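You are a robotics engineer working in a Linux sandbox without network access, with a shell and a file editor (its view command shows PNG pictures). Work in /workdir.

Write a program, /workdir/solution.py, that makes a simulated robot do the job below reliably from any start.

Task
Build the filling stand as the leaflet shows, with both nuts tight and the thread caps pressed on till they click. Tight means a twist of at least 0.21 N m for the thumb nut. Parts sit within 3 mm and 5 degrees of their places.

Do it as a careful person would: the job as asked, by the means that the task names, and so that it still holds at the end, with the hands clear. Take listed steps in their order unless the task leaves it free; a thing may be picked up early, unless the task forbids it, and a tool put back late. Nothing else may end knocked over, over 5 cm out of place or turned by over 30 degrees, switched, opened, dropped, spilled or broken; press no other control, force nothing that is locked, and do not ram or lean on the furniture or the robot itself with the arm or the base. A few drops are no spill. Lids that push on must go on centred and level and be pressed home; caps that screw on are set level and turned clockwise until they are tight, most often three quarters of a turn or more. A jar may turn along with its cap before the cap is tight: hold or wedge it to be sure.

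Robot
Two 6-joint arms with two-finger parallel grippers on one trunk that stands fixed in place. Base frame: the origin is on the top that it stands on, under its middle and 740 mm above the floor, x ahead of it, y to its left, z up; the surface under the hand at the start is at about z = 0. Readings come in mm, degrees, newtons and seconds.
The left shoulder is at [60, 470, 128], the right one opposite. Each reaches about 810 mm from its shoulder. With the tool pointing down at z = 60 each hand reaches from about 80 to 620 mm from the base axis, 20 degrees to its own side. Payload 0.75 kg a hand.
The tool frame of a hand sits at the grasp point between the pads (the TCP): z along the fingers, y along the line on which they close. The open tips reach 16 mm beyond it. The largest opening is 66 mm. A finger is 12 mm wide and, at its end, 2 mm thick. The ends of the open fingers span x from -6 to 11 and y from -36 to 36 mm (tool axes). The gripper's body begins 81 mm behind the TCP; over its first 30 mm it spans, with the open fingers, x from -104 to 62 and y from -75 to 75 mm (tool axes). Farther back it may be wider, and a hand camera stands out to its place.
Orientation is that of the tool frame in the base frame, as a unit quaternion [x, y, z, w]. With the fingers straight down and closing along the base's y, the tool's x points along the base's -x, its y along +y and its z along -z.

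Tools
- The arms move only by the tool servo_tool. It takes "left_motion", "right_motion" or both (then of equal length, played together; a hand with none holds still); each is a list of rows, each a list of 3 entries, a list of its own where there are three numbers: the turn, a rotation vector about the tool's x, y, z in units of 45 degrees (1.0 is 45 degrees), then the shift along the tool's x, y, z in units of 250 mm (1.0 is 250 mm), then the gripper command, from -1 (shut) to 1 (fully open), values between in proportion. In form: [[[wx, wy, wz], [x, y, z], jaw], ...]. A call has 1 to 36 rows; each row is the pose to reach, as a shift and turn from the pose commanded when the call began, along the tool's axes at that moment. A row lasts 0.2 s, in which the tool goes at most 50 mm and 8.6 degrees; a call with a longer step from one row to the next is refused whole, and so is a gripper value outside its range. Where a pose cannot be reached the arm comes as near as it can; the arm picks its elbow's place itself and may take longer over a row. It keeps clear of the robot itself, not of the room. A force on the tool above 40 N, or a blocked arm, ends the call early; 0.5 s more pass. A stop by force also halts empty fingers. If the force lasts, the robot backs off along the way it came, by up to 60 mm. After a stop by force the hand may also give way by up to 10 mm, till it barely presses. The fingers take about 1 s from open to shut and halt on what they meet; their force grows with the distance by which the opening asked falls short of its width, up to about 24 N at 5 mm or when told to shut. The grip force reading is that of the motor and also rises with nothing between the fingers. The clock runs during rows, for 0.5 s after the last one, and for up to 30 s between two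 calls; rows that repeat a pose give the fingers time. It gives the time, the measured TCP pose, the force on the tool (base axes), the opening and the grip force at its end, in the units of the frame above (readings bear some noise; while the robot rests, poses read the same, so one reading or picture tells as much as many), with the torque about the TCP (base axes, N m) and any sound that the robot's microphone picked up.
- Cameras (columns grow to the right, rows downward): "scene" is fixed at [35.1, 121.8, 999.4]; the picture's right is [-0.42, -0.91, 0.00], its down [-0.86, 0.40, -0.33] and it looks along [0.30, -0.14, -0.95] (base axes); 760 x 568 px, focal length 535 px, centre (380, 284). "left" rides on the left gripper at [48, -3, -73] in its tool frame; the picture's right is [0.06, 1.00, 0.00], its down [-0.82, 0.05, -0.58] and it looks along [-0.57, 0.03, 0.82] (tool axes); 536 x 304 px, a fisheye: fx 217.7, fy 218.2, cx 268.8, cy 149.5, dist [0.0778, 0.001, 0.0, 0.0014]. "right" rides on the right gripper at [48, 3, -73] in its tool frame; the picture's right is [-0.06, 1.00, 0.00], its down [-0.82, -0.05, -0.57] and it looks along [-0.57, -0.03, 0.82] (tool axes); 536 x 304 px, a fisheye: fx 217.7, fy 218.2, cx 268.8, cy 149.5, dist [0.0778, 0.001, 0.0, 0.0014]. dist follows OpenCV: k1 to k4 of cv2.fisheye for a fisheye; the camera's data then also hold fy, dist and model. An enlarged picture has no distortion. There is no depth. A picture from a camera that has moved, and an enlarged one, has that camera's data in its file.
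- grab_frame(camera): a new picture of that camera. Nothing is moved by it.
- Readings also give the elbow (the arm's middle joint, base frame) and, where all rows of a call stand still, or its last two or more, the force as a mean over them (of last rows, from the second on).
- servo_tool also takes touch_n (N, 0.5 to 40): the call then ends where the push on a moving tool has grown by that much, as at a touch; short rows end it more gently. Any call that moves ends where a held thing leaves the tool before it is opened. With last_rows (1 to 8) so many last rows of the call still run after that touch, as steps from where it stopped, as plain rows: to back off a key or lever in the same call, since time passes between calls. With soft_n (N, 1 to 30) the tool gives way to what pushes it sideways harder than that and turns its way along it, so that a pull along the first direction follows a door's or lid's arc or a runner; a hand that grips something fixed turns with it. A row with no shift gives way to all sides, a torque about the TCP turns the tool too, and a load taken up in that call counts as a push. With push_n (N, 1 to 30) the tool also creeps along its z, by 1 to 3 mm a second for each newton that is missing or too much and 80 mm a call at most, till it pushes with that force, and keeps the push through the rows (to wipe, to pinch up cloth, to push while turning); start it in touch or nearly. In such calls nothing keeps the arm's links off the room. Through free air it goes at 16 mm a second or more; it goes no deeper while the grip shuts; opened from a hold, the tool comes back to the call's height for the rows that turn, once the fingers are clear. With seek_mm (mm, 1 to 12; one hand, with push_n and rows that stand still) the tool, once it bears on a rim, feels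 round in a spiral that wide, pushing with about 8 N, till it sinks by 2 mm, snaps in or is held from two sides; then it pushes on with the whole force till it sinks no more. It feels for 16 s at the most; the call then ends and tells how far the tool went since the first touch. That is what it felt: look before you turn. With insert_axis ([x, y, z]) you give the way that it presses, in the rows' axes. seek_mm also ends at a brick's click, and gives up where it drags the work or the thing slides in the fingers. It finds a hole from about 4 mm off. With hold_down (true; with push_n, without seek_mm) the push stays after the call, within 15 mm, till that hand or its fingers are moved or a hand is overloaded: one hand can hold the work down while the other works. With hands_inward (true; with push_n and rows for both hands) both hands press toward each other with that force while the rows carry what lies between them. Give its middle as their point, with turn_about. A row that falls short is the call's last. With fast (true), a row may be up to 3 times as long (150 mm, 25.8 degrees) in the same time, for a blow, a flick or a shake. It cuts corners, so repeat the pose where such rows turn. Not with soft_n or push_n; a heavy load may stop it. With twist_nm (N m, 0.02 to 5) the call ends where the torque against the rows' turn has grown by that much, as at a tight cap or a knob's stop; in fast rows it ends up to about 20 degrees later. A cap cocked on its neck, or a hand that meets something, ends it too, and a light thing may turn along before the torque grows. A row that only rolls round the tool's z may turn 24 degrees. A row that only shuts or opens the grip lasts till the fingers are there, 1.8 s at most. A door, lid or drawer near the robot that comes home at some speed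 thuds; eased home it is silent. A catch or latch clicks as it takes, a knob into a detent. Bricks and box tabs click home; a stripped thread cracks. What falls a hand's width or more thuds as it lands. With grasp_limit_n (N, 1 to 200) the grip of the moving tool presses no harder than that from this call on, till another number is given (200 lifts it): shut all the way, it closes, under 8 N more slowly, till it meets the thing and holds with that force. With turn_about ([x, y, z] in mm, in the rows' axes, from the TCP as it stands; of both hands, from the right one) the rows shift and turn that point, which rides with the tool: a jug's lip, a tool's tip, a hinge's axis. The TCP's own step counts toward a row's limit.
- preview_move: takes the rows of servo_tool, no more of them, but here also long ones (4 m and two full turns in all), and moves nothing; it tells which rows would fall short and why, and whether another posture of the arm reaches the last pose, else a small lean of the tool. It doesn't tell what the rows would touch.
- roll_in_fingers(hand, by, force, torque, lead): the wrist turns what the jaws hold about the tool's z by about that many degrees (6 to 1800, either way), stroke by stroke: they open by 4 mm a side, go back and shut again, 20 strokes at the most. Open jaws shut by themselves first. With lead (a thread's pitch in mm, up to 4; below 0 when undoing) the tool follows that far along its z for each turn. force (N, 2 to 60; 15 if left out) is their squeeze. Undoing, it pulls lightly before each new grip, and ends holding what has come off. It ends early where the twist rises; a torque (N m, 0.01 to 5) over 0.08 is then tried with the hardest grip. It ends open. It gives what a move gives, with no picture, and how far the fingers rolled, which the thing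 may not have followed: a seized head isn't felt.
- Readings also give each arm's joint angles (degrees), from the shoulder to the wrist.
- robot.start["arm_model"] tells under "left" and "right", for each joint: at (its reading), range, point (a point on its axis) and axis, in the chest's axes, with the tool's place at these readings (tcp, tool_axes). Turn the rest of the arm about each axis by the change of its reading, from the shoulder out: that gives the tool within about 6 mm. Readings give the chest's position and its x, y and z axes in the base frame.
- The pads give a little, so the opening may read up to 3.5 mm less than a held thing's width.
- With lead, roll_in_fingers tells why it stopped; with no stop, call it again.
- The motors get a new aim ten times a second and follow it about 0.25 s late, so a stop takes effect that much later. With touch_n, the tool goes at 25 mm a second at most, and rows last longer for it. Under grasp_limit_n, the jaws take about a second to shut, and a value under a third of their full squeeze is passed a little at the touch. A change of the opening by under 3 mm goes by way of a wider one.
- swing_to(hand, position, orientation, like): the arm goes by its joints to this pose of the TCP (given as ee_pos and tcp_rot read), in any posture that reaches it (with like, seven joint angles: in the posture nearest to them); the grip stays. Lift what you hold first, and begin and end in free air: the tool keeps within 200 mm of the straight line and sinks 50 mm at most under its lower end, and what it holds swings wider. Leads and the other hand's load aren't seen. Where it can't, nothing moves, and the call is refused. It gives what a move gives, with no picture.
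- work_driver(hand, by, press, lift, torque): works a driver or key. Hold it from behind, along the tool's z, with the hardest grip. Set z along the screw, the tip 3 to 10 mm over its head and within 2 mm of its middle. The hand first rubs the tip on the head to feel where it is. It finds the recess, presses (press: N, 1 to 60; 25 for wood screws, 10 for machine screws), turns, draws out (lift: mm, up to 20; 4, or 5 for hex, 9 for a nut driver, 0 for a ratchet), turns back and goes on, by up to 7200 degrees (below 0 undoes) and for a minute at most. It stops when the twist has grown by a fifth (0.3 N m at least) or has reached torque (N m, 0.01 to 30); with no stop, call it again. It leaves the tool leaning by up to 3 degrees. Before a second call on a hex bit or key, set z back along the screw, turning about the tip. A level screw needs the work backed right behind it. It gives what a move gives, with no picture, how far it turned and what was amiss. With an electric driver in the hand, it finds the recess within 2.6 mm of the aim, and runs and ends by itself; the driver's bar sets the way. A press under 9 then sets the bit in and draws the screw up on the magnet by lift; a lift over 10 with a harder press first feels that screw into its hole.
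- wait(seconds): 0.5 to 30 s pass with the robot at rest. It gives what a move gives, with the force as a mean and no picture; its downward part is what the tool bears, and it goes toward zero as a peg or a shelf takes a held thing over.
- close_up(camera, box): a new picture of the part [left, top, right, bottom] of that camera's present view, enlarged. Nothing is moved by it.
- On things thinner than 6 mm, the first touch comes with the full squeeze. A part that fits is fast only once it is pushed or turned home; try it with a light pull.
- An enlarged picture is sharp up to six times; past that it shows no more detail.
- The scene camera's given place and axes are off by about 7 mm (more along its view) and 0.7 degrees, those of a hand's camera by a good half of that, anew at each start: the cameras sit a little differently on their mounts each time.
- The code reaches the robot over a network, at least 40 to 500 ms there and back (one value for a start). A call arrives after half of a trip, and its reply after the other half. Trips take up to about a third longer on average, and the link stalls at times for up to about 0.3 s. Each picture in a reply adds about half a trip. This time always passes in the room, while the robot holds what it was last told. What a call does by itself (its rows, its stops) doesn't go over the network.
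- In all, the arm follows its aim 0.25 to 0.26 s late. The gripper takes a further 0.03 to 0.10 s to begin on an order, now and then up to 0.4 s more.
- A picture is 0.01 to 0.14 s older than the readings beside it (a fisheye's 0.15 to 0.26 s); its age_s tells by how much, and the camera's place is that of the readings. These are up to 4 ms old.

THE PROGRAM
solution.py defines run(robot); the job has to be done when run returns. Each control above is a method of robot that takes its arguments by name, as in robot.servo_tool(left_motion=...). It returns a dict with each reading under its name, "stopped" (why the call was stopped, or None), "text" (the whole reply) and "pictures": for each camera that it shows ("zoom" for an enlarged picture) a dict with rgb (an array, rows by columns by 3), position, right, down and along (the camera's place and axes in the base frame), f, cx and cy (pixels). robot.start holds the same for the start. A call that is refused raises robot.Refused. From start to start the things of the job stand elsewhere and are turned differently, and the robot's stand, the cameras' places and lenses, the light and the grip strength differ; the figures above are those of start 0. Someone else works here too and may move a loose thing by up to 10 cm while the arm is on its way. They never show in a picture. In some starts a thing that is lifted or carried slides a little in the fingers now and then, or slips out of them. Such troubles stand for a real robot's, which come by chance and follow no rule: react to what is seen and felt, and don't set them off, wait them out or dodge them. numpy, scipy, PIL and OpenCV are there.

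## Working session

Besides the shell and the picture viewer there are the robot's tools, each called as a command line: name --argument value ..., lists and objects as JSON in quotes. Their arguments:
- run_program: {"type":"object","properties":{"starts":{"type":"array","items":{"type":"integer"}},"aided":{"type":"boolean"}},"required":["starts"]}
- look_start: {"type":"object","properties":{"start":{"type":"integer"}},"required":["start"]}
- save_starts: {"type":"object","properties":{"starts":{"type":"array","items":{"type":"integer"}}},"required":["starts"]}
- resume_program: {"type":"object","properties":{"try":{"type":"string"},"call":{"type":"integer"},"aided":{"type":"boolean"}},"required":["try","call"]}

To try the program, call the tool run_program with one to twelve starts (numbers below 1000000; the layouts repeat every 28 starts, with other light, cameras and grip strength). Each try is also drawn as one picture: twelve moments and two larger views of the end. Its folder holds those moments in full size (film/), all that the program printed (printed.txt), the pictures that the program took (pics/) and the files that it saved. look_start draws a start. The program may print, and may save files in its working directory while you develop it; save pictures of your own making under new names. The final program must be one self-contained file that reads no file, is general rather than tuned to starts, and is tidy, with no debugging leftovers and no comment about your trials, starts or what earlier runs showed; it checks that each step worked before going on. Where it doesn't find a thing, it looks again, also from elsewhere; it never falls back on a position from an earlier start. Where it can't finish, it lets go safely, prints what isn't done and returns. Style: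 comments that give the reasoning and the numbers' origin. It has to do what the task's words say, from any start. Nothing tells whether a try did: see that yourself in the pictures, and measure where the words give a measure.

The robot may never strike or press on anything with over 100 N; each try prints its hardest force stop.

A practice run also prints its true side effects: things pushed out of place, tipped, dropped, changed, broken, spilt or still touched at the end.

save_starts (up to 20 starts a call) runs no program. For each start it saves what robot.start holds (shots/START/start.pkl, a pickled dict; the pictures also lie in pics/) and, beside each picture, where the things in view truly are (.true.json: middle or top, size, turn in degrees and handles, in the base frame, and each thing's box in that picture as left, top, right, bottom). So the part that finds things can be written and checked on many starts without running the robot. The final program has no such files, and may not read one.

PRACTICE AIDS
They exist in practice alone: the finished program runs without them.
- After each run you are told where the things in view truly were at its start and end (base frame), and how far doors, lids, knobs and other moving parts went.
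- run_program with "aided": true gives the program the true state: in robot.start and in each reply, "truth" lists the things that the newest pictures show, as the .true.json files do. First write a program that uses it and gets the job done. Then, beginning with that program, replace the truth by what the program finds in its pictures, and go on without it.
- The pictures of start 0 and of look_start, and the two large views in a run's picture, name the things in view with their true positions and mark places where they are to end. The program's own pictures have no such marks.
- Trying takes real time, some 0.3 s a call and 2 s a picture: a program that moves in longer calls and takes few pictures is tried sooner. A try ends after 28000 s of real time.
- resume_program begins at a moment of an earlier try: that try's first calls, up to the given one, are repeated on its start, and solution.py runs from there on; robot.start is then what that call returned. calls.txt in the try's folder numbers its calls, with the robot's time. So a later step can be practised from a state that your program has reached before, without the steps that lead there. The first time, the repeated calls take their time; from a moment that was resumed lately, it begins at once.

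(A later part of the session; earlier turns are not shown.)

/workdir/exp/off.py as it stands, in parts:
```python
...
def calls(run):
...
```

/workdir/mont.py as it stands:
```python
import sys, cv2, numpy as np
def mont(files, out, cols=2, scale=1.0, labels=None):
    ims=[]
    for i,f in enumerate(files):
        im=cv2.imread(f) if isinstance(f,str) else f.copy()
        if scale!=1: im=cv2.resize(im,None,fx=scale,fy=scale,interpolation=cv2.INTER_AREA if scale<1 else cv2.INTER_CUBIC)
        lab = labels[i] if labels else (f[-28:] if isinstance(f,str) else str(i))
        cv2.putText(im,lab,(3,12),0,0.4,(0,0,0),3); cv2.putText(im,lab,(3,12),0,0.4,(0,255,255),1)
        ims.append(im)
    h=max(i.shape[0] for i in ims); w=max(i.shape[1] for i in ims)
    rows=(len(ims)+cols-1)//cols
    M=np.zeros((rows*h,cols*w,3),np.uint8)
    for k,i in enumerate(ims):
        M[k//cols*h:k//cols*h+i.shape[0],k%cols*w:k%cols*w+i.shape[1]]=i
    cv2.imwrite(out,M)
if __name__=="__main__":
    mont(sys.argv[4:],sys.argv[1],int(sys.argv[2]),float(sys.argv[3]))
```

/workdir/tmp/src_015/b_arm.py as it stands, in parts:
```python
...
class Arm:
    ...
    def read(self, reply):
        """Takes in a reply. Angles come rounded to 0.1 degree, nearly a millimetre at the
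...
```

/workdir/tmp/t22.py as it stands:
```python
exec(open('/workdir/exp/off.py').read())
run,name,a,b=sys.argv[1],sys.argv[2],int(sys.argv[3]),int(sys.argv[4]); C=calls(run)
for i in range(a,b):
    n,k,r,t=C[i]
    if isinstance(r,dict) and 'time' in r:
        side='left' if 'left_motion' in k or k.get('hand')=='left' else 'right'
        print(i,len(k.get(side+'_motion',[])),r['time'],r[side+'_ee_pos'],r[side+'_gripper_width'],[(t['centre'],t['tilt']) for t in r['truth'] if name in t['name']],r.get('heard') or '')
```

```bash
cd /workdir; cat src/g_plan.py
```

```text
# ------------------------------------------------------------------------------------ planning

PAD = np.array([3.0, 0, 11])        # the middle of a fingertip's pad, in tool axes
HOVER = 45.0                        # above a grasp: the fingers clear the part, the camera sees it
HIT = 1000.0                        # the cost of a posture that touches something
RELAY = 10.0                        # from this cost of a plan on, a stop on the way is looked for
# The mast in the middle and the arms' feet.
FIXTURES = [Solid(np.vstack([circle(r, 0), circle(r, z)]) + y * Y)
            for y, r, z in ((0, 24, 700), (0, 55, 70), (470, 110, 30), (-470, 110, 30), (470, 70, 170), (-470, 70, 170))]


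class Handling:
    """How a kind of part is held and fitted. A grip is the height of the fingertips on the part,
    its width there, and the tool's leans about the line on which the fingers close (degrees);
    the first grip is preferred. Over its seat, the part is free at the height `clear`, the fit gets
    close at `entry`, and it is surely in at `inside`; a narrow `foot` reaches below the entry.
    A `loose` part has so much play in its seat that it has to be centred there."""

    def __init__(self, grips, clear, entry, inside, foot=0, step=15, squeeze=200, loose=False):
        self.clear, self.entry, self.inside, self.foot, self.squeeze, self.loose = clear, entry, inside, foot, squeeze, loose
        tips, self.widths, leans = np.array([(z, w, lean * DEG) for z, w, leans in grips for lean in leans]).T
        middles = np.outer(tips + 6.5 * abs(np.sin(leans)) + 5 * np.cos(leans), Z)
        self.grips = pose(middles, pointing_down(0.0, leans)) @ pose(-PAD)
        self.spins = pose(R=turn(2, np.arange(0, 360, step) * DEG))
        self.dislike = 3.0 * (tips != tips[0])


# Thin walls crack at about 30 N, so bottles and funnels get half of that. A bottle is looked at
# well above its pocket, as the pocket's rim behind it would be taken for its bottom.
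HANDLING = {
    "tray": Handling([(5, 59, range(-20, 21, 5))], 24, 22, 18, step=180),
    "rail": Handling([(-3, 40, range(-20, 21, 5)), (1.5, 40, range(-20, 21, 5))], 38, 38, 34, step=180),
    "bottle": Handling([(139, 26, range(-20, 51, 10)), (92, 49, range(60, 101, 10))], 55, 13.5, 5, foot=4.5, squeeze=15, loose=True),
    "spacer": Handling([(32, 18, range(-30, 61, 10))], 88, 88, 84),
    "nut": Handling([(6, 28, range(-30, 41, 10))], 22, 22, 15),
    "cap": Handling([(3, 16, range(-30, 41, 10))], 10, 10, 6),
    "funnel": Handling([(60, 56, range(-20, 91, 10))], 31, 10, 5, squeeze=15, loose=True),
    "strainer": Handling([(8, 11.4, range(-20, 31, 10))], 20, 20, 16),
    "lid": Handling([(13.5, 14.4, range(-20, 51, 10))], 6.5, 6.5, 2.5),
}
Seat = collections.namedtuple("Seat", "holder T takers")
Plan = collections.namedtuple("Plan", "cost urgency part arm grip pick_spin seat place_spin")


class Room:
    """What an arm has to keep away from; `alone` if the other arm will be parked by then."""

    def __init__(self, world, arm, but=(), alone=True):
        self.world, self.arm = world, arm
        solids = world.solids([p for p in world.placed() if p not in but and p.holder is not arm])
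        solids += [(pose(), solid) for solid in FIXTURES]
        solids += [solid for other in world.arms if other is not arm and not alone for solid in world.arm_solids(other)]
        self.solids = [(inv(T), solid, carry(T, solid.points).min(0), carry(T, solid.points).max(0)) for T, solid in solids]

    def cost(self, q, width, wanted, load=None):
        """Per posture, a cost that grows as gaps fall under the wanted one. `load` are the
        points of a held part, in tool axes."""
        world, arm = self.world, self.arm
        points, radii = arm_balls(arm, world.true_joints(arm, q), width)
        # The robot keeps the hand some 15 mm off its own upper arm, and would stop short.
        upper = inv(pose(arm.shoulder, turn(2, q[:, 0]) @ turn(1, q[:, 1])))
        folded = (UPPER_ARM_SOLID.distance(carry(upper, points[:, :-6])) - radii[:-6]).min(1) < 25
        points = carry(world.foot(arm), points)
        if load is not None:
            points, radii = np.hstack([points, carry(world.tool(arm, q), load)]), np.r_[radii, np.zeros(len(load))]
        flat, sizes = points.reshape(-1, 3), np.tile(radii, len(q))
        gaps, columns, reach = flat[:, 2] - sizes, flat.T.copy(), sizes + wanted
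        for back, solid, low, high in self.solids:
            near = np.flatnonzero((columns[1] > low[1] - reach) & (columns[1] < high[1] + reach) & (columns[2] < high[2] + reach))
            near = near[(columns[0, near] > low[0] - reach[near]) & (columns[0, near] < high[0] + reach[near])]
            if len(near):
                gaps[near] = np.minimum(gaps[near], solid.distance(carry(back, flat[near])) - sizes[near])
        lack, clutter = ((1 - g.reshape(len(q), -1) / wanted).clip(0, 1.5) ** 2 for g in (gaps, world.from_clutter(flat) - sizes))
        return 3 * lack.max(1) + 0.3 * lack.sum(1) + 0.15 * clutter.sum(1) + HIT * (folded | (gaps.reshape(len(q), -1).min(1) < 0))


def open_for(width):
    return min(width + 14, WIDEST)


def awkwardness(q):
    """The wrist aims finely only while it is well bent, and a stretched elbow steers badly."""
    cost = (np.maximum(45 - q[..., 4] / DEG, 0) / 15) ** 2 + (np.maximum(36 - q[..., 2] / DEG, 0) / 10) ** 2
    cost += (np.maximum(abs(q[..., 3]) / DEG - 30, 0) / 50) ** 2 + (q[..., 5] / (170 * DEG)) ** 2
    return np.nan_to_num(cost + 3.0 * (np.minimum(q - LOWEST, HIGHEST - q) < 4 * DEG).any(-1))


def climb(arm, q):
    """Postures from q on, each 20 mm higher, as straight up as the arm's reach allows."""
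    postures, weights = [q], np.repeat([1, 250.0], 3)
    start = arm.tool(q)
    for height in np.arange(20.0, max(460 - start[2, 3], 70), 20):
        for _ in range(2):
            T, J = arm.tool(q), arm.jacobian(q) * weights
            miss = np.r_[start[:3, 3] + height * Z - T[:3, 3], to_twist(start @ inv(T))[3:]] * weights
            J[2] *= q[2] > LOWEST[2] + 4 * DEG
            q = np.clip(q + np.linalg.solve(J @ J.T + 200 * np.eye(6), J @ miss), LOWEST, HIGHEST)
        postures.append(q)
    return np.array(postures)


class Grasps:
    """For each grip and spin, what speaks against an arm taking or leaving a part so at pose T.
    Lean and posture count double where the part has to be fitted."""

    def __init__(self, world, arm, part, T, holder, fitting):
        self.handling = handling = HANDLING[part.kind]
        # A funnel's solid is filled, but the fingers do fit into it.
        self.room = Room(world, arm, [part] + [holder] * (part.kind == "strainer"))
        top = max(HOVER, handling.clear + 14) if holder else HOVER
        tools, lifts = T @ handling.spins @ handling.grips[:, None], np.linspace(0, top, 2 + int(top / 40))
        self.q = q = world.posture(arm, raised(tools[:, :, None], lifts))
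        able = (abs(np.diff(q, axis=2)) < 35 * DEG).all((2, 3))
        costs = np.full(able.shape, np.inf)
        for width in np.unique(handling.widths):
            some = able & (handling.widths == width)[:, None]
            if some.any():
                costs[some] = self.room.cost(q[some].reshape(-1, 6), open_for(width), 10.0).reshape(-1, len(lifts)).max(1)
        costs += (awkwardness(q).max(2) + (between(-tools[..., :3, 2], Z) / (25 * DEG)) ** 2) * (1.0 if fitting else 0.5)
        costs += (tools[..., 2, 1] / 0.2) ** 2 + handling.dislike[:, None]      # the fingers should close on the level
        for earlier in part.tried:                         # what has failed once is better tried another way
            change = inv(earlier) @ tools
            costs += 4 * np.exp(-(norm(change[..., :3, 3], axis=-1) / 30) ** 2 - 4 * (3 - np.trace(change[..., :3, :3], axis1=2, axis2=3)))
        self.costs, self.climbed = np.where(costs < HIT, costs, np.inf), set()

    def try_way_out(self, grip, spin):
        """Adds the cost of the way up from there, which takes too long to work out for all.
        Tells whether that was new."""
        if (grip, spin) in self.climbed:
            return False
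        self.climbed.add((grip, spin))
        cost = self.room.cost(climb(self.room.arm, self.q[grip, spin, -1]), open_for(self.handling.widths[grip]), 15.0).max()
        self.costs[grip, spin] += cost if cost < HIT else np.inf
        return True


def seat_pose(world, seat):
    return world.where(seat.holder) @ seat.T if seat.holder else seat.T


def takings(world, part):
    return [Grasps(world, arm, part, world.where(part), part.holder, False) for arm in world.arms]


def leavings(world, part, seat):
    return [Grasps(world, arm, part, seat_pose(world, seat), seat.holder, seat.holder is not None) for arm in world.arms]


def join(part, picks, seat, places):
    """The best plan from the grasps at both ends. The grip is kept, while a part may spin freely.
    Hard seats are urgent, as room gets short; a part that is hard to take may get easier."""
    while True:
        totals = np.array([pick.costs.min(1) + place.costs.min(1) for pick, place in zip(picks, places)])
        side, grip = np.unravel_index(totals.argmin(), totals.shape)
        pick, place = picks[side], places[side]
        spins, cost = (pick.costs[grip].argmin(), place.costs[grip].argmin()), totals.min()
        if np.isinf(cost) or not (pick.try_way_out(grip, spins[0]) | place.try_way_out(grip, spins[1])):
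            urgency = 2 * place.costs[grip].min() - cost if cost < RELAY else HIT
            return Plan(cost, urgency, part, pick.room.arm, grip, spins[0], seat, spins[1])


def free_spots(world, part, near, count):
    """Seats on bare table with room for the hand, those that are nearest to all given points first."""
    spots = grid((100, 481, 20), (-440, 301, 20), (20, 21, 1))
    solids = world.solids([p for p in world.placed() if p is not part]) + [(pose(), solid) for solid in FIXTURES]
    room = np.min([solid.distance(carry(inv(T), spots)) for T, solid in solids] + [world.from_clutter(spots)], 0) - part.shape.widest[2]
    merit = (room > 25) * (2000 - norm(spots[:, None] - near, axis=2).max(1) + 2 * np.minimum(room, 70))
    return [Seat(None, pose(spots[i] * [1, 1, 0]), [part]) for i in peaks(spots, merit, 55, count)]


def relay(world, direct, others):
    """The direct plan, or the first leg by way of a stop where the other arm or another grip
    takes over. A funnel stands badly on its spout, so it rather stops in another one's hole."""
    part, plans = direct.part, [direct]
    picks, places = takings(world, part), leavings(world, part, direct.seat)
    spots = free_spots(world, part, np.array([arm.shoulder for arm in world.arms]), 8)
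    for stop in spots + others * (part.kind == "funnel"):
        there = leavings(world, part, stop)
        first, second = join(part, picks, stop, there), join(part, there, direct.seat, places)
        toll = 20 if part.kind == "funnel" and stop.holder is None else 3
        plans.append(first._replace(cost=first.cost + second.cost + toll))
    return min(plans, key=lambda plan: plan.cost)


def occupant(world, seat):
    there = [p for p in world.placed() if p.kind == seat.takers[0].kind and p.holder is seat.holder]
    return next((p for p in there if norm((p.T - seat.T)[:2, 3]) < 10), None)


def choose(world, seats):
    """Shares out the parts that are left among the open seats, and plans the most urgent move."""
    parts = [p for p in world.placed() if any(p in seat.takers for seat in seats) and not (p.seated and len(seats[0].takers) > 1)]
    picks = {part: takings(world, part) for part in parts}
    plans = {(part, i): join(part, picks[part], seat, leavings(world, part, seat))
             for part in parts for i, seat in enumerate(seats) if part in seat.takers}
    shares = [[plans[pair] for pair in zip(order, itertools.count()) if pair in plans] for order in itertools.permutations(parts)]
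    share = min(shares, key=lambda share: sum(min(plan.cost, 3 * RELAY) - HIT for plan in share))
    for plan in sorted(share, key=lambda plan: -plan.urgency):
        if occupant(world, plan.seat) in (None, plan.part):
            if plan.cost > RELAY and not plan.part.shape.boxes:
                plan = relay(world, plan, [s for s in seats if s is not plan.seat and not occupant(world, s)])
            if np.isfinite(plan.cost):
                return plan
    raise Trouble(f"no hand finds a way to bring a {seats[0].takers[0].kind} to its place")


NUT_GRIP = 13.5                     # the pads' middle on a nut; lower down the fingertips would meet the rail


def over_nut(world, arm, nut, lean, rolls):
    """Postures round a nut that differ in the wrist's roll alone."""
    middle = carry(world.where(nut), NUT_GRIP * Z[None])[0]
    outward = np.arctan2(*(middle - arm.shoulder)[1::-1])
    q = world.posture(arm, pose(middle, pointing_down(outward, lean)) @ pose(-PAD * Z))
    return np.c_[np.tile(q[:5], (len(rolls), 1)), rolls]


def plan_strokes(world, nut):
    """The arm, its lean and the first and last roll of a long clockwise stroke. The tool leans
    only as far as the reach demands, since the pads then have to slide up and down on the nut."""
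    rolls, options = np.arange(-160, 131, 10) * DEG, []
    for arm, lean in itertools.product(world.arms, np.arange(16) * DEG):
        q = over_nut(world, arm, nut, lean, rolls)
        if np.isfinite(q).all() and q[0, 2] > LOWEST[2] + 4 * DEG:
            runs, count = ndimage.label(Room(world, arm, [nut]).cost(q, open_for(28), 4.0) < 2)
            for stroke in (rolls[runs == run + 1] for run in range(count)):
                cost = lean / (2 * DEG) + 90 / len(stroke) + max(32 - q[0, 2] / DEG, 0) / 8
                options += [(cost, arm, lean, stroke[0], stroke[-1])] * (len(stroke) > 5)
    if not options:
        raise Trouble("no hand has room to turn the nut")
    return min(options, key=lambda option: option[0])[1:]


def route(world, arm, goal):
    """Joint waypoints to the goal: up, across and down, no higher than it takes to keep 25 mm off."""
    room, load = Room(world, arm, alone=False), arm.load and carry(world.on_holder(arm.load), arm.load.shape.skin)
    cost = lambda q: room.cost(q, max(arm.width, arm.opening), 25.0, load)
    up, down = climb(arm, arm.q), climb(arm, goal)
    # Straight up is the way out even where it grazes something.
    up_costs, down_costs = (np.cumsum(np.r_[0, np.minimum(cost(q)[1:], HIT / 10) + 0.1]) for q in (up, down))
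    best, best_cost = None, HIT
    for i, j in sorted(itertools.product(range(0, len(up), 2), range(0, len(down), 2)), key=lambda ij: up_costs[ij[0]] + down_costs[ij[1]]):
        if up_costs[i] + down_costs[j] >= best_cost:
            break
        # A joint that swings the whole arm moves the hand by up to 10 mm a degree.
        count = 2 + int((abs(up[i] - down[j]) / DEG * [10, 8, 6, 3, 3, 2]).max() / 18)
        total = up_costs[i] + down_costs[j] + cost(np.linspace(up[i], down[j], count)[1:]).sum()
        if total < best_cost:
            best, best_cost = np.vstack([up[1:i + 1], down[j::-1]]), total
    if best is None:
        raise Trouble(f"the {arm.side} arm finds no free way")
    return best
```

```bash
cd /workdir; head -40 runs/017_start40/trace.txt | cut -c1-250; head -30 runs/017_start41/trace.txt | cut -c1-250; grep -n -i "slip\|slid" runs/01[4-7]*/printed.txt | head -30
```

```text
  41 SURVEY 22 missing [] cpu 36 [ 55. 138.  31.] []
  41 PICK tray [ 425. -109.   -0.] right cost 2.4 lean 10 to [ 315. -110.   14.]
  44    fit tray loose hand t84 moved [ 0.3  0.5 -0.  -0.   0.   0. ] 
  45    settle [-0.8  0.4  1. ] -> [-0.8  0.4  1. ] 0
  46    grip 58.5
  48    !! stopped in row 8 (right hand): the held thing left the tool; the commanded pose is now the measured one None w 0.2
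  49 TROUBLE the tray has slipped out of the fingers
  88 SURVEY 22 missing [] cpu 23 [ 55. 138.  31.] [('tray', [502.0, -110.0, -0.0, 0.0, 0.0, -91.0])]
  88 PICK tray [ 502. -110.   -0.] right cost 16.4 lean 5 to [ 315. -110.   15.]
  91    fit tray loose hand t43 moved [-3.4  5.8 -0.  -0.  -0.  -0.2] 
  92    settle [-0.3 -0.  -0.2] -> [-0.3 -0.  -0.2] 0
  93    grip 38.4
  94 TROUBLE the fingers met 38 mm instead of the tray
 129 SURVEY 22 missing [] cpu 20 [ 55. 138.  31.] [('tray', [504.0, -174.0, -0.0, -0.0, -0.0, -90.0]), ('rail', [502.0, -143.0, 15.0, 1.0, -0.0, -93.0])]
 129 PICK tray [ 504. -174.   -0.] right cost 15.2 lean 5 to [ 315. -110.   15.]
 132    fit tray loose hand t41 moved [-0.   2.7 -0.   0.   0.   0. ] 
 135    settle [-1.1 -1.1  1. ] -> [-0.5 -0.9  0.6] 2
 136    grip 39.6
 137 TROUBLE the fingers met 40 mm instead of the tray
 174 SURVEY 21 missing ['tray'] cpu 17 [ 55. 138.  31.] [('rail', [507.0, -142.0, 14.0, 1.0, -0.0, -91.0])]
 211 SURVEY 21 missing ['tray'] cpu 18 [ 55. 138.  31.] []
 245 SURVEY 21 missing ['tray'] cpu 18 [ 55. 138.  31.] []
 279 SURVEY 21 missing ['tray'] cpu 18 [ 55. 138.  31.] []
 316 SURVEY 21 missing ['tray'] cpu 18 [ 55. 138.  31.] []
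 352 SURVEY 22 missing [] cpu 24 [ 55. 138.  31.] [('tray', [293.0, -69.0, -0.0, 0.0, -0.0, -90.0])]
 352 TROUBLE no hand finds a way to bring a tray to its place
 352 TROUBLE no hand finds a way to bring a tray to its place
 386 SURVEY 22 missing [] cpu 20 [ 55. 138.  31.] [('tray', [357.0, -116.0, 0.0, 0.0, -0.0, -91.0])]
 386 TROUBLE no hand finds a way to bring a tray to its place
 423 SURVEY 22 missing [] cpu 20 [ 55. 138.  31.] []
 423 TROUBLE no hand finds a way to bring a tray to its place
 459 SURVEY 22 missing [] cpu 21 [ 55. 138.  31.] []
 459 TROUBLE no hand finds a way to bring a tray to its place
  41 SURVEY 22 missing [] cpu 35 [ 52. 137.  31.] []
  41 PICK tray [431. -65.   0.] right cost 2.3 lean 10 to [ 326. -102.   14.]
  44    fit tray loose hand t86 moved [ 0.6  0.  -0.  -0.   0.   0. ] 
  46    settle [-0.3  1.1 -0.3] -> [-0.  -0.4 -0.4] 1
  47    grip 58.5
  48    !! stopped in row 8 (right hand): the held thing left the tool; the commanded pose is now the measured one None w 0.1
  49 TROUBLE the tray has slipped out of the fingers
  88 SURVEY 22 missing [] cpu 19 [ 52. 137.  31.] [('tray', [430.0, -66.0, -0.0, 0.0, -0.0, -88.0])]
  88 PICK tray [430. -66.  -0.] right cost 2.6 lean 10 to [ 326. -102.   14.]
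  91    fit tray loose hand t82 moved [-0.3  0.5 -0.  -0.  -0.   0. ] 
  92    settle [ 0.3 -0.9  0.7] -> [ 0.3 -0.9  0.7] 0
  93    grip 58.5
  97    fit tray held hand t81 moved [ 0.2 -0.1 -0.4 -0.3  0.3  0. ] stand86 
  98    fit tray held scene t82 moved [-0.  -0.1  0.  -0.6  0.  -0. ] stand71 
 100    settle [ 0.3 -0.1  5.6] -> [0.5 1.  5.7] 1
 104    sink 9.7 -> -0.6 rel [ 1.   0.5 17.4] 4
 108    sink 1.4 -> -0.1 rel [ 0.4 -0.1  0.2] 3
 111    fit tray seated hand t78 moved [ 0.6 -0.6  1.   0.1  0.4  0. ] stand96 
 112    fit tray seated scene t83 moved [-0.6  0.8 -1.3  2.  -2.5 -0.4] stand65 
 112 PLACED tray seated True sure True fast False [0. 0. 0. 0. 0. 0.]
 112 PICK bottle [ 162. -319.    1.] right cost 0.2 lean 10 to [325. -34.  18.]
 114    fit bottle loose hand b66 moved [ 0.1 -0.2 -0.1  0.  -0.   0. ] 
 115    settle [ 0.4 -0.1  2. ] -> [ 0.4 -0.1  2. ] 0
 116    grip 24.1
 119    fit bottle held hand b63 moved [-0.1 -1.  -1.7 -0.4  0.1 -0. ] stand83 
 120    settle [0.8 0.9 8.6] -> [0.8 0.9 8.6] 0
 124    sink 17.1 -> -0.2 rel [ 3.  -0.7  4.8] 4
 127    settle [-0.8 -3.   4.8] -> [0.1 0.8 4.4] 3
 128    sink 4.1 -> -0.1 rel [-0.2 -0.3  0.2] 1
 131    fit bottle seated hand b58 moved [-0.2 -0.6  0.3  0.  -0.   0. ] stand82 
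runs/014_start7/printed.txt:1:rail: the rail has slipped out of the fingers
runs/014_start7/printed.txt:2:rail: the rail has slipped out of the fingers
runs/017_start40/printed.txt:1:tray: the tray has slipped out of the fingers
runs/017_start41/printed.txt:1:tray: the tray has slipped out of the fingers
runs/017_start46/printed.txt:1:funnel: the funnel has slipped out of the fingers
```

```bash
cd /workdir; export OMP_NUM_THREADS=1; python3 tmp/t22.py runs/017_start40 tray 43 53 | cut -c1-260;  python3 tmp/t22.py runs/017_start41 tray 43 53 | cut -c1-260; python3 - <<'E'
exec(open('/workdir/exp/off.py').read())
for run in ('runs/017_start40','runs/017_start41'):
    C=calls(run)
    for i in (46,47,48,49):
        n,k,r,t=C[i]
        print(i,n,r['text'][:700].replace('\n',' | '))
E
grep -n -B6 -A6 "slipped" runs/017_start46/trace.txt runs/014_start7/trace.txt | cut -c1-220; sed -n 1,400p runs/017_start40/printed.txt | tail -5; ls runs/017_start40/ | grep -v ov_
```

```text
43 22 123.4 [426.3, -108.1, 68.1] 66.1 [([428.0, -115.0, 11.0], 0)] 
45 8 126.0 [426.1, -107.7, 23.8] 66.1 [([428.0, -115.0, 11.0], 0)] 
46 1 127.5 [426.4, -107.5, 23.8] 58.5 [([428.0, -115.0, 11.0], 0)] 
47 8 129.7 [425.7, -107.7, 79.8] 58.5 [([427.0, -115.0, 67.0], 0)] 
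48 8 132.9 [317.1, -106.8, 76.0] 0.2 [([356.0, -115.0, 25.0], 0)] 
49 0 133.7 [317.0, -106.9, 76.1] 0.2 [([356.0, -115.0, 25.0], 0)] 
50 1 134.7 [317.1, -106.8, 76.2] 13.9 [([356.0, -115.0, 25.0], 0)] 
51 8 137.0 [317.3, -107.0, 135.9] 13.9 [([356.0, -115.0, 25.0], 0)] 
52 23 142.3 [227.3, -538.2, 331.9] 13.9 [([356.0, -115.0, 25.0], 0)] 
43 24 137.9 [428.4, -63.1, 70.1] 66.0 [([431.0, -66.0, 11.0], 0)] 
45 8 140.9 [429.6, -64.2, 24.8] 66.0 [([431.0, -66.0, 11.0], 0)] 
46 2 142.1 [429.8, -65.6, 24.6] 66.0 [([431.0, -66.0, 11.0], 0)] 
47 1 143.8 [429.9, -65.5, 24.7] 58.5 [([430.0, -66.0, 11.0], 0)] 
48 8 146.4 [429.9, -64.9, 84.2] 0.1 [([430.0, -67.0, 11.0], 0)] 
49 0 147.5 [429.4, -65.3, 84.2] 0.1 [([430.0, -67.0, 11.0], 0)] 
50 1 148.7 [429.5, -65.2, 84.4] 14.1 [([430.0, -67.0, 11.0], 0)] 
51 8 151.1 [429.8, -64.8, 141.1] 14.1 [([430.0, -67.0, 11.0], 0)] 
52 23 156.6 [229.8, -527.7, 330.7] 14.1 [([430.0, -67.0, 11.0], 0)] 
46 servo_tool time: 127.5 | left_ee_pos: [233.0, 529.5, 323.4] | left_tcp_rot: [-0.084, 0.996, 0.024, 0.008] | left_contact_force: [-0.6, -1.5, -1.4] | left_mean force: [-0.09, -1.24, -1.38] | left_wrist_torque: [0.05, -0.06, 0.06] | left_gripper_width: 66.1 | left_finger_force: 0.0 | left_joint angles: [-16.2, -30.8, 0.0, 100.0, -2.7, 109.4, -7.5] | left_elbow: [-39.2, 441.4, 414.4] | right_ee_pos: [426.4, -107.5, 23.8] | right_tcp_rot: [0.714, -0.695, -0.037, -0.082] | right_contact_force: [4.3, 4.1, 0.0] | right_mean force: [6.0, 5.25, -0.18] | right_wrist_torque: [0.35, -0.23, -0.07] | right_gripper_width: 58.5 | right_finger_force: 21.1 | right_joint angles: [42.9, 32.7, 0.0, 82.6, 5.6, 55.6, -51.6] | right_elbow: [214.0, -328.1, 348.1
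47 servo_tool time: 129.7 | left_ee_pos: [233.0, 529.5, 323.4] | left_tcp_rot: [-0.084, 0.996, 0.024, 0.008] | left_contact_force: [0.7, -1.7, -0.8] | left_wrist_torque: [0.05, -0.05, 0.02] | left_gripper_width: 66.1 | left_finger_force: 0.1 | left_joint angles: [-16.2, -30.8, 0.0, 100.0, -2.7, 109.4, -7.5] | left_elbow: [-39.2, 441.4, 414.4] | right_ee_pos: [425.7, -107.7, 79.8] | right_tcp_rot: [0.716, -0.693, -0.037, -0.078] | right_contact_force: [8.4, 7.7, 0.2] | right_wrist_torque: [-0.29, 0.13, 0.03] | right_gripper_width: 58.5 | right_finger_force: 21.2 | right_joint angles: [42.9, 28.8, 0.0, 77.7, 5.2, 64.8, -50.8] | right_elbow: [204.0, -339.0, 362.2] | right joints allow a turn about the tool's z of: [220.0, -120.0] | chest posit
48 servo_tool time: 132.9 | left_ee_pos: [233.0, 529.5, 323.5] | left_tcp_rot: [-0.084, 0.996, 0.024, 0.008] | left_contact_force: [-0.7, -0.9, -0.6] | left_wrist_torque: [0.03, 0.02, 0.04] | left_gripper_width: 66.1 | left_finger_force: 0.0 | left_joint angles: [-16.2, -30.8, 0.0, 100.0, -2.7, 109.4, -7.5] | left_elbow: [-39.2, 441.4, 414.4] | right_ee_pos: [317.1, -106.8, 76.0] | right_tcp_rot: [0.714, -0.694, -0.042, -0.083] | right_contact_force: [-3.8, -2.9, -1.0] | right_wrist_torque: [0.08, -0.23, -0.03] | right_gripper_width: 0.2 | right_finger_force: 16.5 | right_joint angles: [53.1, 15.7, 0.0, 99.6, 4.4, 54.7, -40.8] | right_elbow: [142.9, -358.4, 402.2] | right joints allow a turn about the tool's z of: [210.0, -130.0] | chest po
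49 swing_to time: 133.7 | left_ee_pos: [233.0, 529.6, 323.5] | left_tcp_rot: [-0.084, 0.996, 0.024, 0.008] | left_contact_force: [0.2, -1.1, -0.3] | left_wrist_torque: [0.08, -0.03, 0.03] | left_gripper_width: 66.1 | left_finger_force: 0.0 | left_joint angles: [-16.2, -30.8, 0.0, 100.0, -2.7, 109.4, -7.5] | left_elbow: [-39.2, 441.4, 414.4] | right_ee_pos: [317.0, -106.9, 76.1] | right_tcp_rot: [0.714, -0.694, -0.043, -0.082] | right_contact_force: [-1.5, -0.2, -1.5] | right_wrist_torque: [-0.16, -0.01, 0.04] | right_gripper_width: 0.2 | right_finger_force: 16.6 | right_joint angles: [53.1, 15.7, 0.0, 99.6, 4.4, 54.7, -40.8] | right_elbow: [142.9, -358.4, 402.2] | chest position: [0.2, -0.1, 128.1] | chest axes: [[1.0, 0.0, 0.0], [0.0, 1.
46 servo_tool time: 142.1 | left_ee_pos: [231.6, 524.2, 327.0] | left_tcp_rot: [-0.084, 0.996, -0.025, 0.011] | left_contact_force: [1.4, 2.1, 1.2] | left_wrist_torque: [-0.08, 0.11, -0.07] | left_gripper_width: 66.3 | left_finger_force: 0.0 | left_joint angles: [-21.1, -30.5, 0.0, 99.0, 3.4, 111.1, -10.2] | left_elbow: [-33.2, 433.9, 416.4] | right_ee_pos: [429.8, -65.6, 24.6] | right_tcp_rot: [-0.677, 0.729, 0.08, 0.068] | right_contact_force: [-7.6, -6.8, -3.7] | right_wrist_torque: [0.32, -0.23, -0.07] | right_gripper_width: 66.0 | right_finger_force: 0.0 | right_joint angles: [44.3, 39.5, 0.0, 70.3, 10.1, 62.4, -45.5] | right_elbow: [229.3, -305.5, 321.0] | right joints allow a turn about the tool's z of: [220.0, -130.0] | chest positi
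47 servo_tool time: 143.8 | left_ee_pos: [231.6, 524.2, 327.0] | left_tcp_rot: [-0.084, 0.996, -0.025, 0.011] | left_contact_force: [1.3, 2.5, 1.1] | left_mean force: [1.61, 1.72, 1.45] | left_wrist_torque: [-0.08, 0.09, -0.06] | left_gripper_width: 66.3 | left_finger_force: 0.0 | left_joint angles: [-21.1, -30.5, 0.0, 99.0, 3.4, 111.1, -10.2] | left_elbow: [-33.2, 433.9, 416.4] | right_ee_pos: [429.9, -65.5, 24.7] | right_tcp_rot: [-0.677, 0.729, 0.08, 0.068] | right_contact_force: [4.7, 3.2, 0.6] | right_mean force: [1.98, 1.25, 0.05] | right_wrist_torque: [-0.35, 0.39, 0.06] | right_gripper_width: 58.5 | right_finger_force: 32.8 | right_joint angles: [44.3, 39.5, 0.0, 70.3, 10.0, 62.4, -45.5] | right_elbow: [228.8, -304.6, 322.5] | right j
48 servo_tool time: 146.4 | left_ee_pos: [231.6, 524.2, 327.1] | left_tcp_rot: [-0.084, 0.996, -0.025, 0.011] | left_contact_force: [-1.1, 0.9, 0.2] | left_wrist_torque: [-0.07, -0.01, -0.04] | left_gripper_width: 66.3 | left_finger_force: 0.1 | left_joint angles: [-21.0, -30.5, 0.0, 99.0, 3.3, 111.1, -10.2] | left_elbow: [-33.2, 433.9, 416.4] | right_ee_pos: [429.9, -64.9, 84.2] | right_tcp_rot: [-0.678, 0.728, 0.079, 0.068] | right_contact_force: [8.6, 8.1, 3.5] | right_wrist_torque: [-0.34, 0.2, 0.08] | right_gripper_width: 0.1 | right_finger_force: 25.9 | right_joint angles: [44.4, 36.2, 0.0, 64.5, 9.3, 71.5, -44.0] | right_elbow: [220.3, -314.0, 335.3] | right joints allow a turn about the tool's z of: [220.0, -130.0] | chest position:
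49 swing_to time: 147.5 | left_ee_pos: [231.6, 524.2, 327.1] | left_tcp_rot: [-0.084, 0.996, -0.025, 0.011] | left_contact_force: [-0.7, 0.1, 0.6] | left_wrist_torque: [-0.09, -0.01, -0.06] | left_gripper_width: 66.3 | left_finger_force: 0.1 | left_joint angles: [-21.0, -30.5, 0.0, 99.0, 3.3, 111.1, -10.2] | left_elbow: [-33.2, 433.9, 416.4] | right_ee_pos: [429.4, -65.3, 84.2] | right_tcp_rot: [-0.678, 0.728, 0.079, 0.067] | right_contact_force: [-9.8, -10.4, -5.1] | right_wrist_torque: [0.19, -0.34, -0.05] | right_gripper_width: 0.1 | right_finger_force: 26.3 | right_joint angles: [44.4, 36.1, 0.0, 64.5, 9.3, 71.6, -44.0] | right_elbow: [220.3, -314.0, 335.3] | chest position: [0.1, 0.0, 128.0] | chest axes: [[1.0, 0.0, 0.0], [0.0, 1.0,
runs/017_start46/trace.txt-239- 690 PLACED funnel seated True sure True fast False [-0.4 -0.6 -1.1  0.  -0.1  0. ]
runs/017_start46/trace.txt-240- 690 PICK funnel [ 194. -168.   -0.] right cost 0.2 lean 10 to [314. -49. 161.]
runs/017_start46/trace.txt-241- 692    fit funnel loose hand f78 moved [ 0.2  0.9 -0.2  0.1 -0.  -0. ] 
runs/017_start46/trace.txt-242- 693    settle [ 0.4 -0.7  1.5] -> [ 0.4 -0.7  1.5] 0
runs/017_start46/trace.txt-243- 694    grip 55.1
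runs/017_start46/trace.txt-244- 696    !! stopped in row 9 (right hand): the held thing left the tool; the commanded pose is now the measured one thud w 20.9
runs/017_start46/trace.txt:245: 697 TROUBLE the funnel has slipped out of the fingers
runs/017_start46/trace.txt-246- 736 SURVEY 22 missing [] cpu 18 [ 53. 137.  32.] [('funnel', [234.0, -216.0, 1.0, -79.0, 31.0, 119.0])]
runs/017_start46/trace.txt-247- 736 PICK funnel [ 234. -216.    1.] right cost 2.7 lean 20 to [314. -49. 161.]
runs/017_start46/trace.txt-248- 739    fit funnel loose hand f78 moved [-3.   1.1 -0.2 -0.  -0.1 -0.2] stand77 
runs/017_start46/trace.txt-249- 741    settle [-0.1 -1.   1.1] -> [-0.3 -0.3  0.6] 1
runs/017_start46/trace.txt-250- 742    grip 54.9
runs/017_start46/trace.txt-251- 745    fit funnel held hand f84 moved [ 0.4 -1.1 -0.6 -0.7 -1.1  0. ] stand84 
--
runs/014_start7/trace.txt-89- 317 PLACED spacer seated True sure True fast False [0. 0. 0. 0. 0. 0.]
runs/014_start7/trace.txt-90- 317 PICK rail [ 505. -110.   14.] right cost 14.4 lean 10 to [ 309. -136.  184.]
runs/014_start7/trace.txt-91- 319    fit rail loose hand r93 moved [-0.2  0.  -0.  -0.  -0.  -0. ]
runs/014_start7/trace.txt-92- 321    settle [-2.1  0.1  1. ] -> [ 0.4 -0.6  1.3] 1
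runs/014_start7/trace.txt-93- 322    grip 39.2
runs/014_start7/trace.txt-94- 323    !! stopped in row 8 (right hand): the held thing left the tool; the commanded pose is now the measured one None w 0.2
runs/014_start7/trace.txt:95: 324 TROUBLE the rail has slipped out of the fingers
runs/014_start7/trace.txt-96- 360    fit base loose scene b72 t94 s83 s78 moved [ 0. -0. -0. -0. -0.  0.]
runs/014_start7/trace.txt-97- 360    fit base loose scene b72 t94 s81 s77 moved [ 0. -0. -0. -0. -0.  0.]
runs/014_start7/trace.txt-98- 360 SURVEY 22 missing [] cpu 12 [ 53. 136.  32.] [('rail', [505.0, -112.0, 14.0, 0.0, 0.0, -89.0])]
runs/014_start7/trace.txt-99- 360 PICK rail [ 505. -112.   14.] right cost 14.2 lean 10 to [ 309. -136.  184.]
runs/014_start7/trace.txt-100- 363    fit rail loose hand r92 moved [ 0.2 -0.   0.   0.   0.   0. ]
runs/014_start7/trace.txt-101- 364    settle [-0.4 -0.  -1. ] -> [-0.4 -0.  -1. ] 0
runs/014_start7/trace.txt-102- 365    grip 39.4
runs/014_start7/trace.txt-103- 366    !! stopped in row 8 (right hand): the held thing left the tool; the commanded pose is now the measured one None w 0.0
runs/014_start7/trace.txt:104: 367 TROUBLE the rail has slipped out of the fingers
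runs/014_start7/trace.txt-105- 403    fit base loose scene b72 t94 s81 s77 moved [ 0. -0. -0. -0. -0.  0.]
runs/014_start7/trace.txt-106- 403    fit base loose scene b72 t94 s80 s77 moved [ 0. -0. -0. -0. -0.  0.]
runs/014_start7/trace.txt-107- 403 SURVEY 22 missing [] cpu 10 [ 53. 136.  32.] [('rail', [505.0, -112.0, 14.0, 0.0, 0.0, -90.0])]
runs/014_start7/trace.txt-108- 403 PICK rail [ 505. -112.   14.] right cost 14.2 lean 10 to [ 309. -136.  184.]
runs/014_start7/trace.txt-109- 406    fit rail loose hand r93 moved [-0.2 -0.  -0.  -0.   0.   0. ]
runs/014_start7/trace.txt-110- 409    settle [ 0.3 -0.4  3.7] -> [ 0.3 -0.3 -1.5] 2
tray: no hand finds a way to bring a tray to its place
tray: no hand finds a way to bring a tray to its place
tray: no hand finds a way to bring a tray to its place
Not done: tray, bottle, spacer, rail, nut, cap, funnel, strainer, lid
real 2122 s, cpu 259 s, 460 calls, 321 MB
calls.pkl
calls.txt
film
film.png
fits
pics
printed.txt
solution.py
states
trace.txt
```

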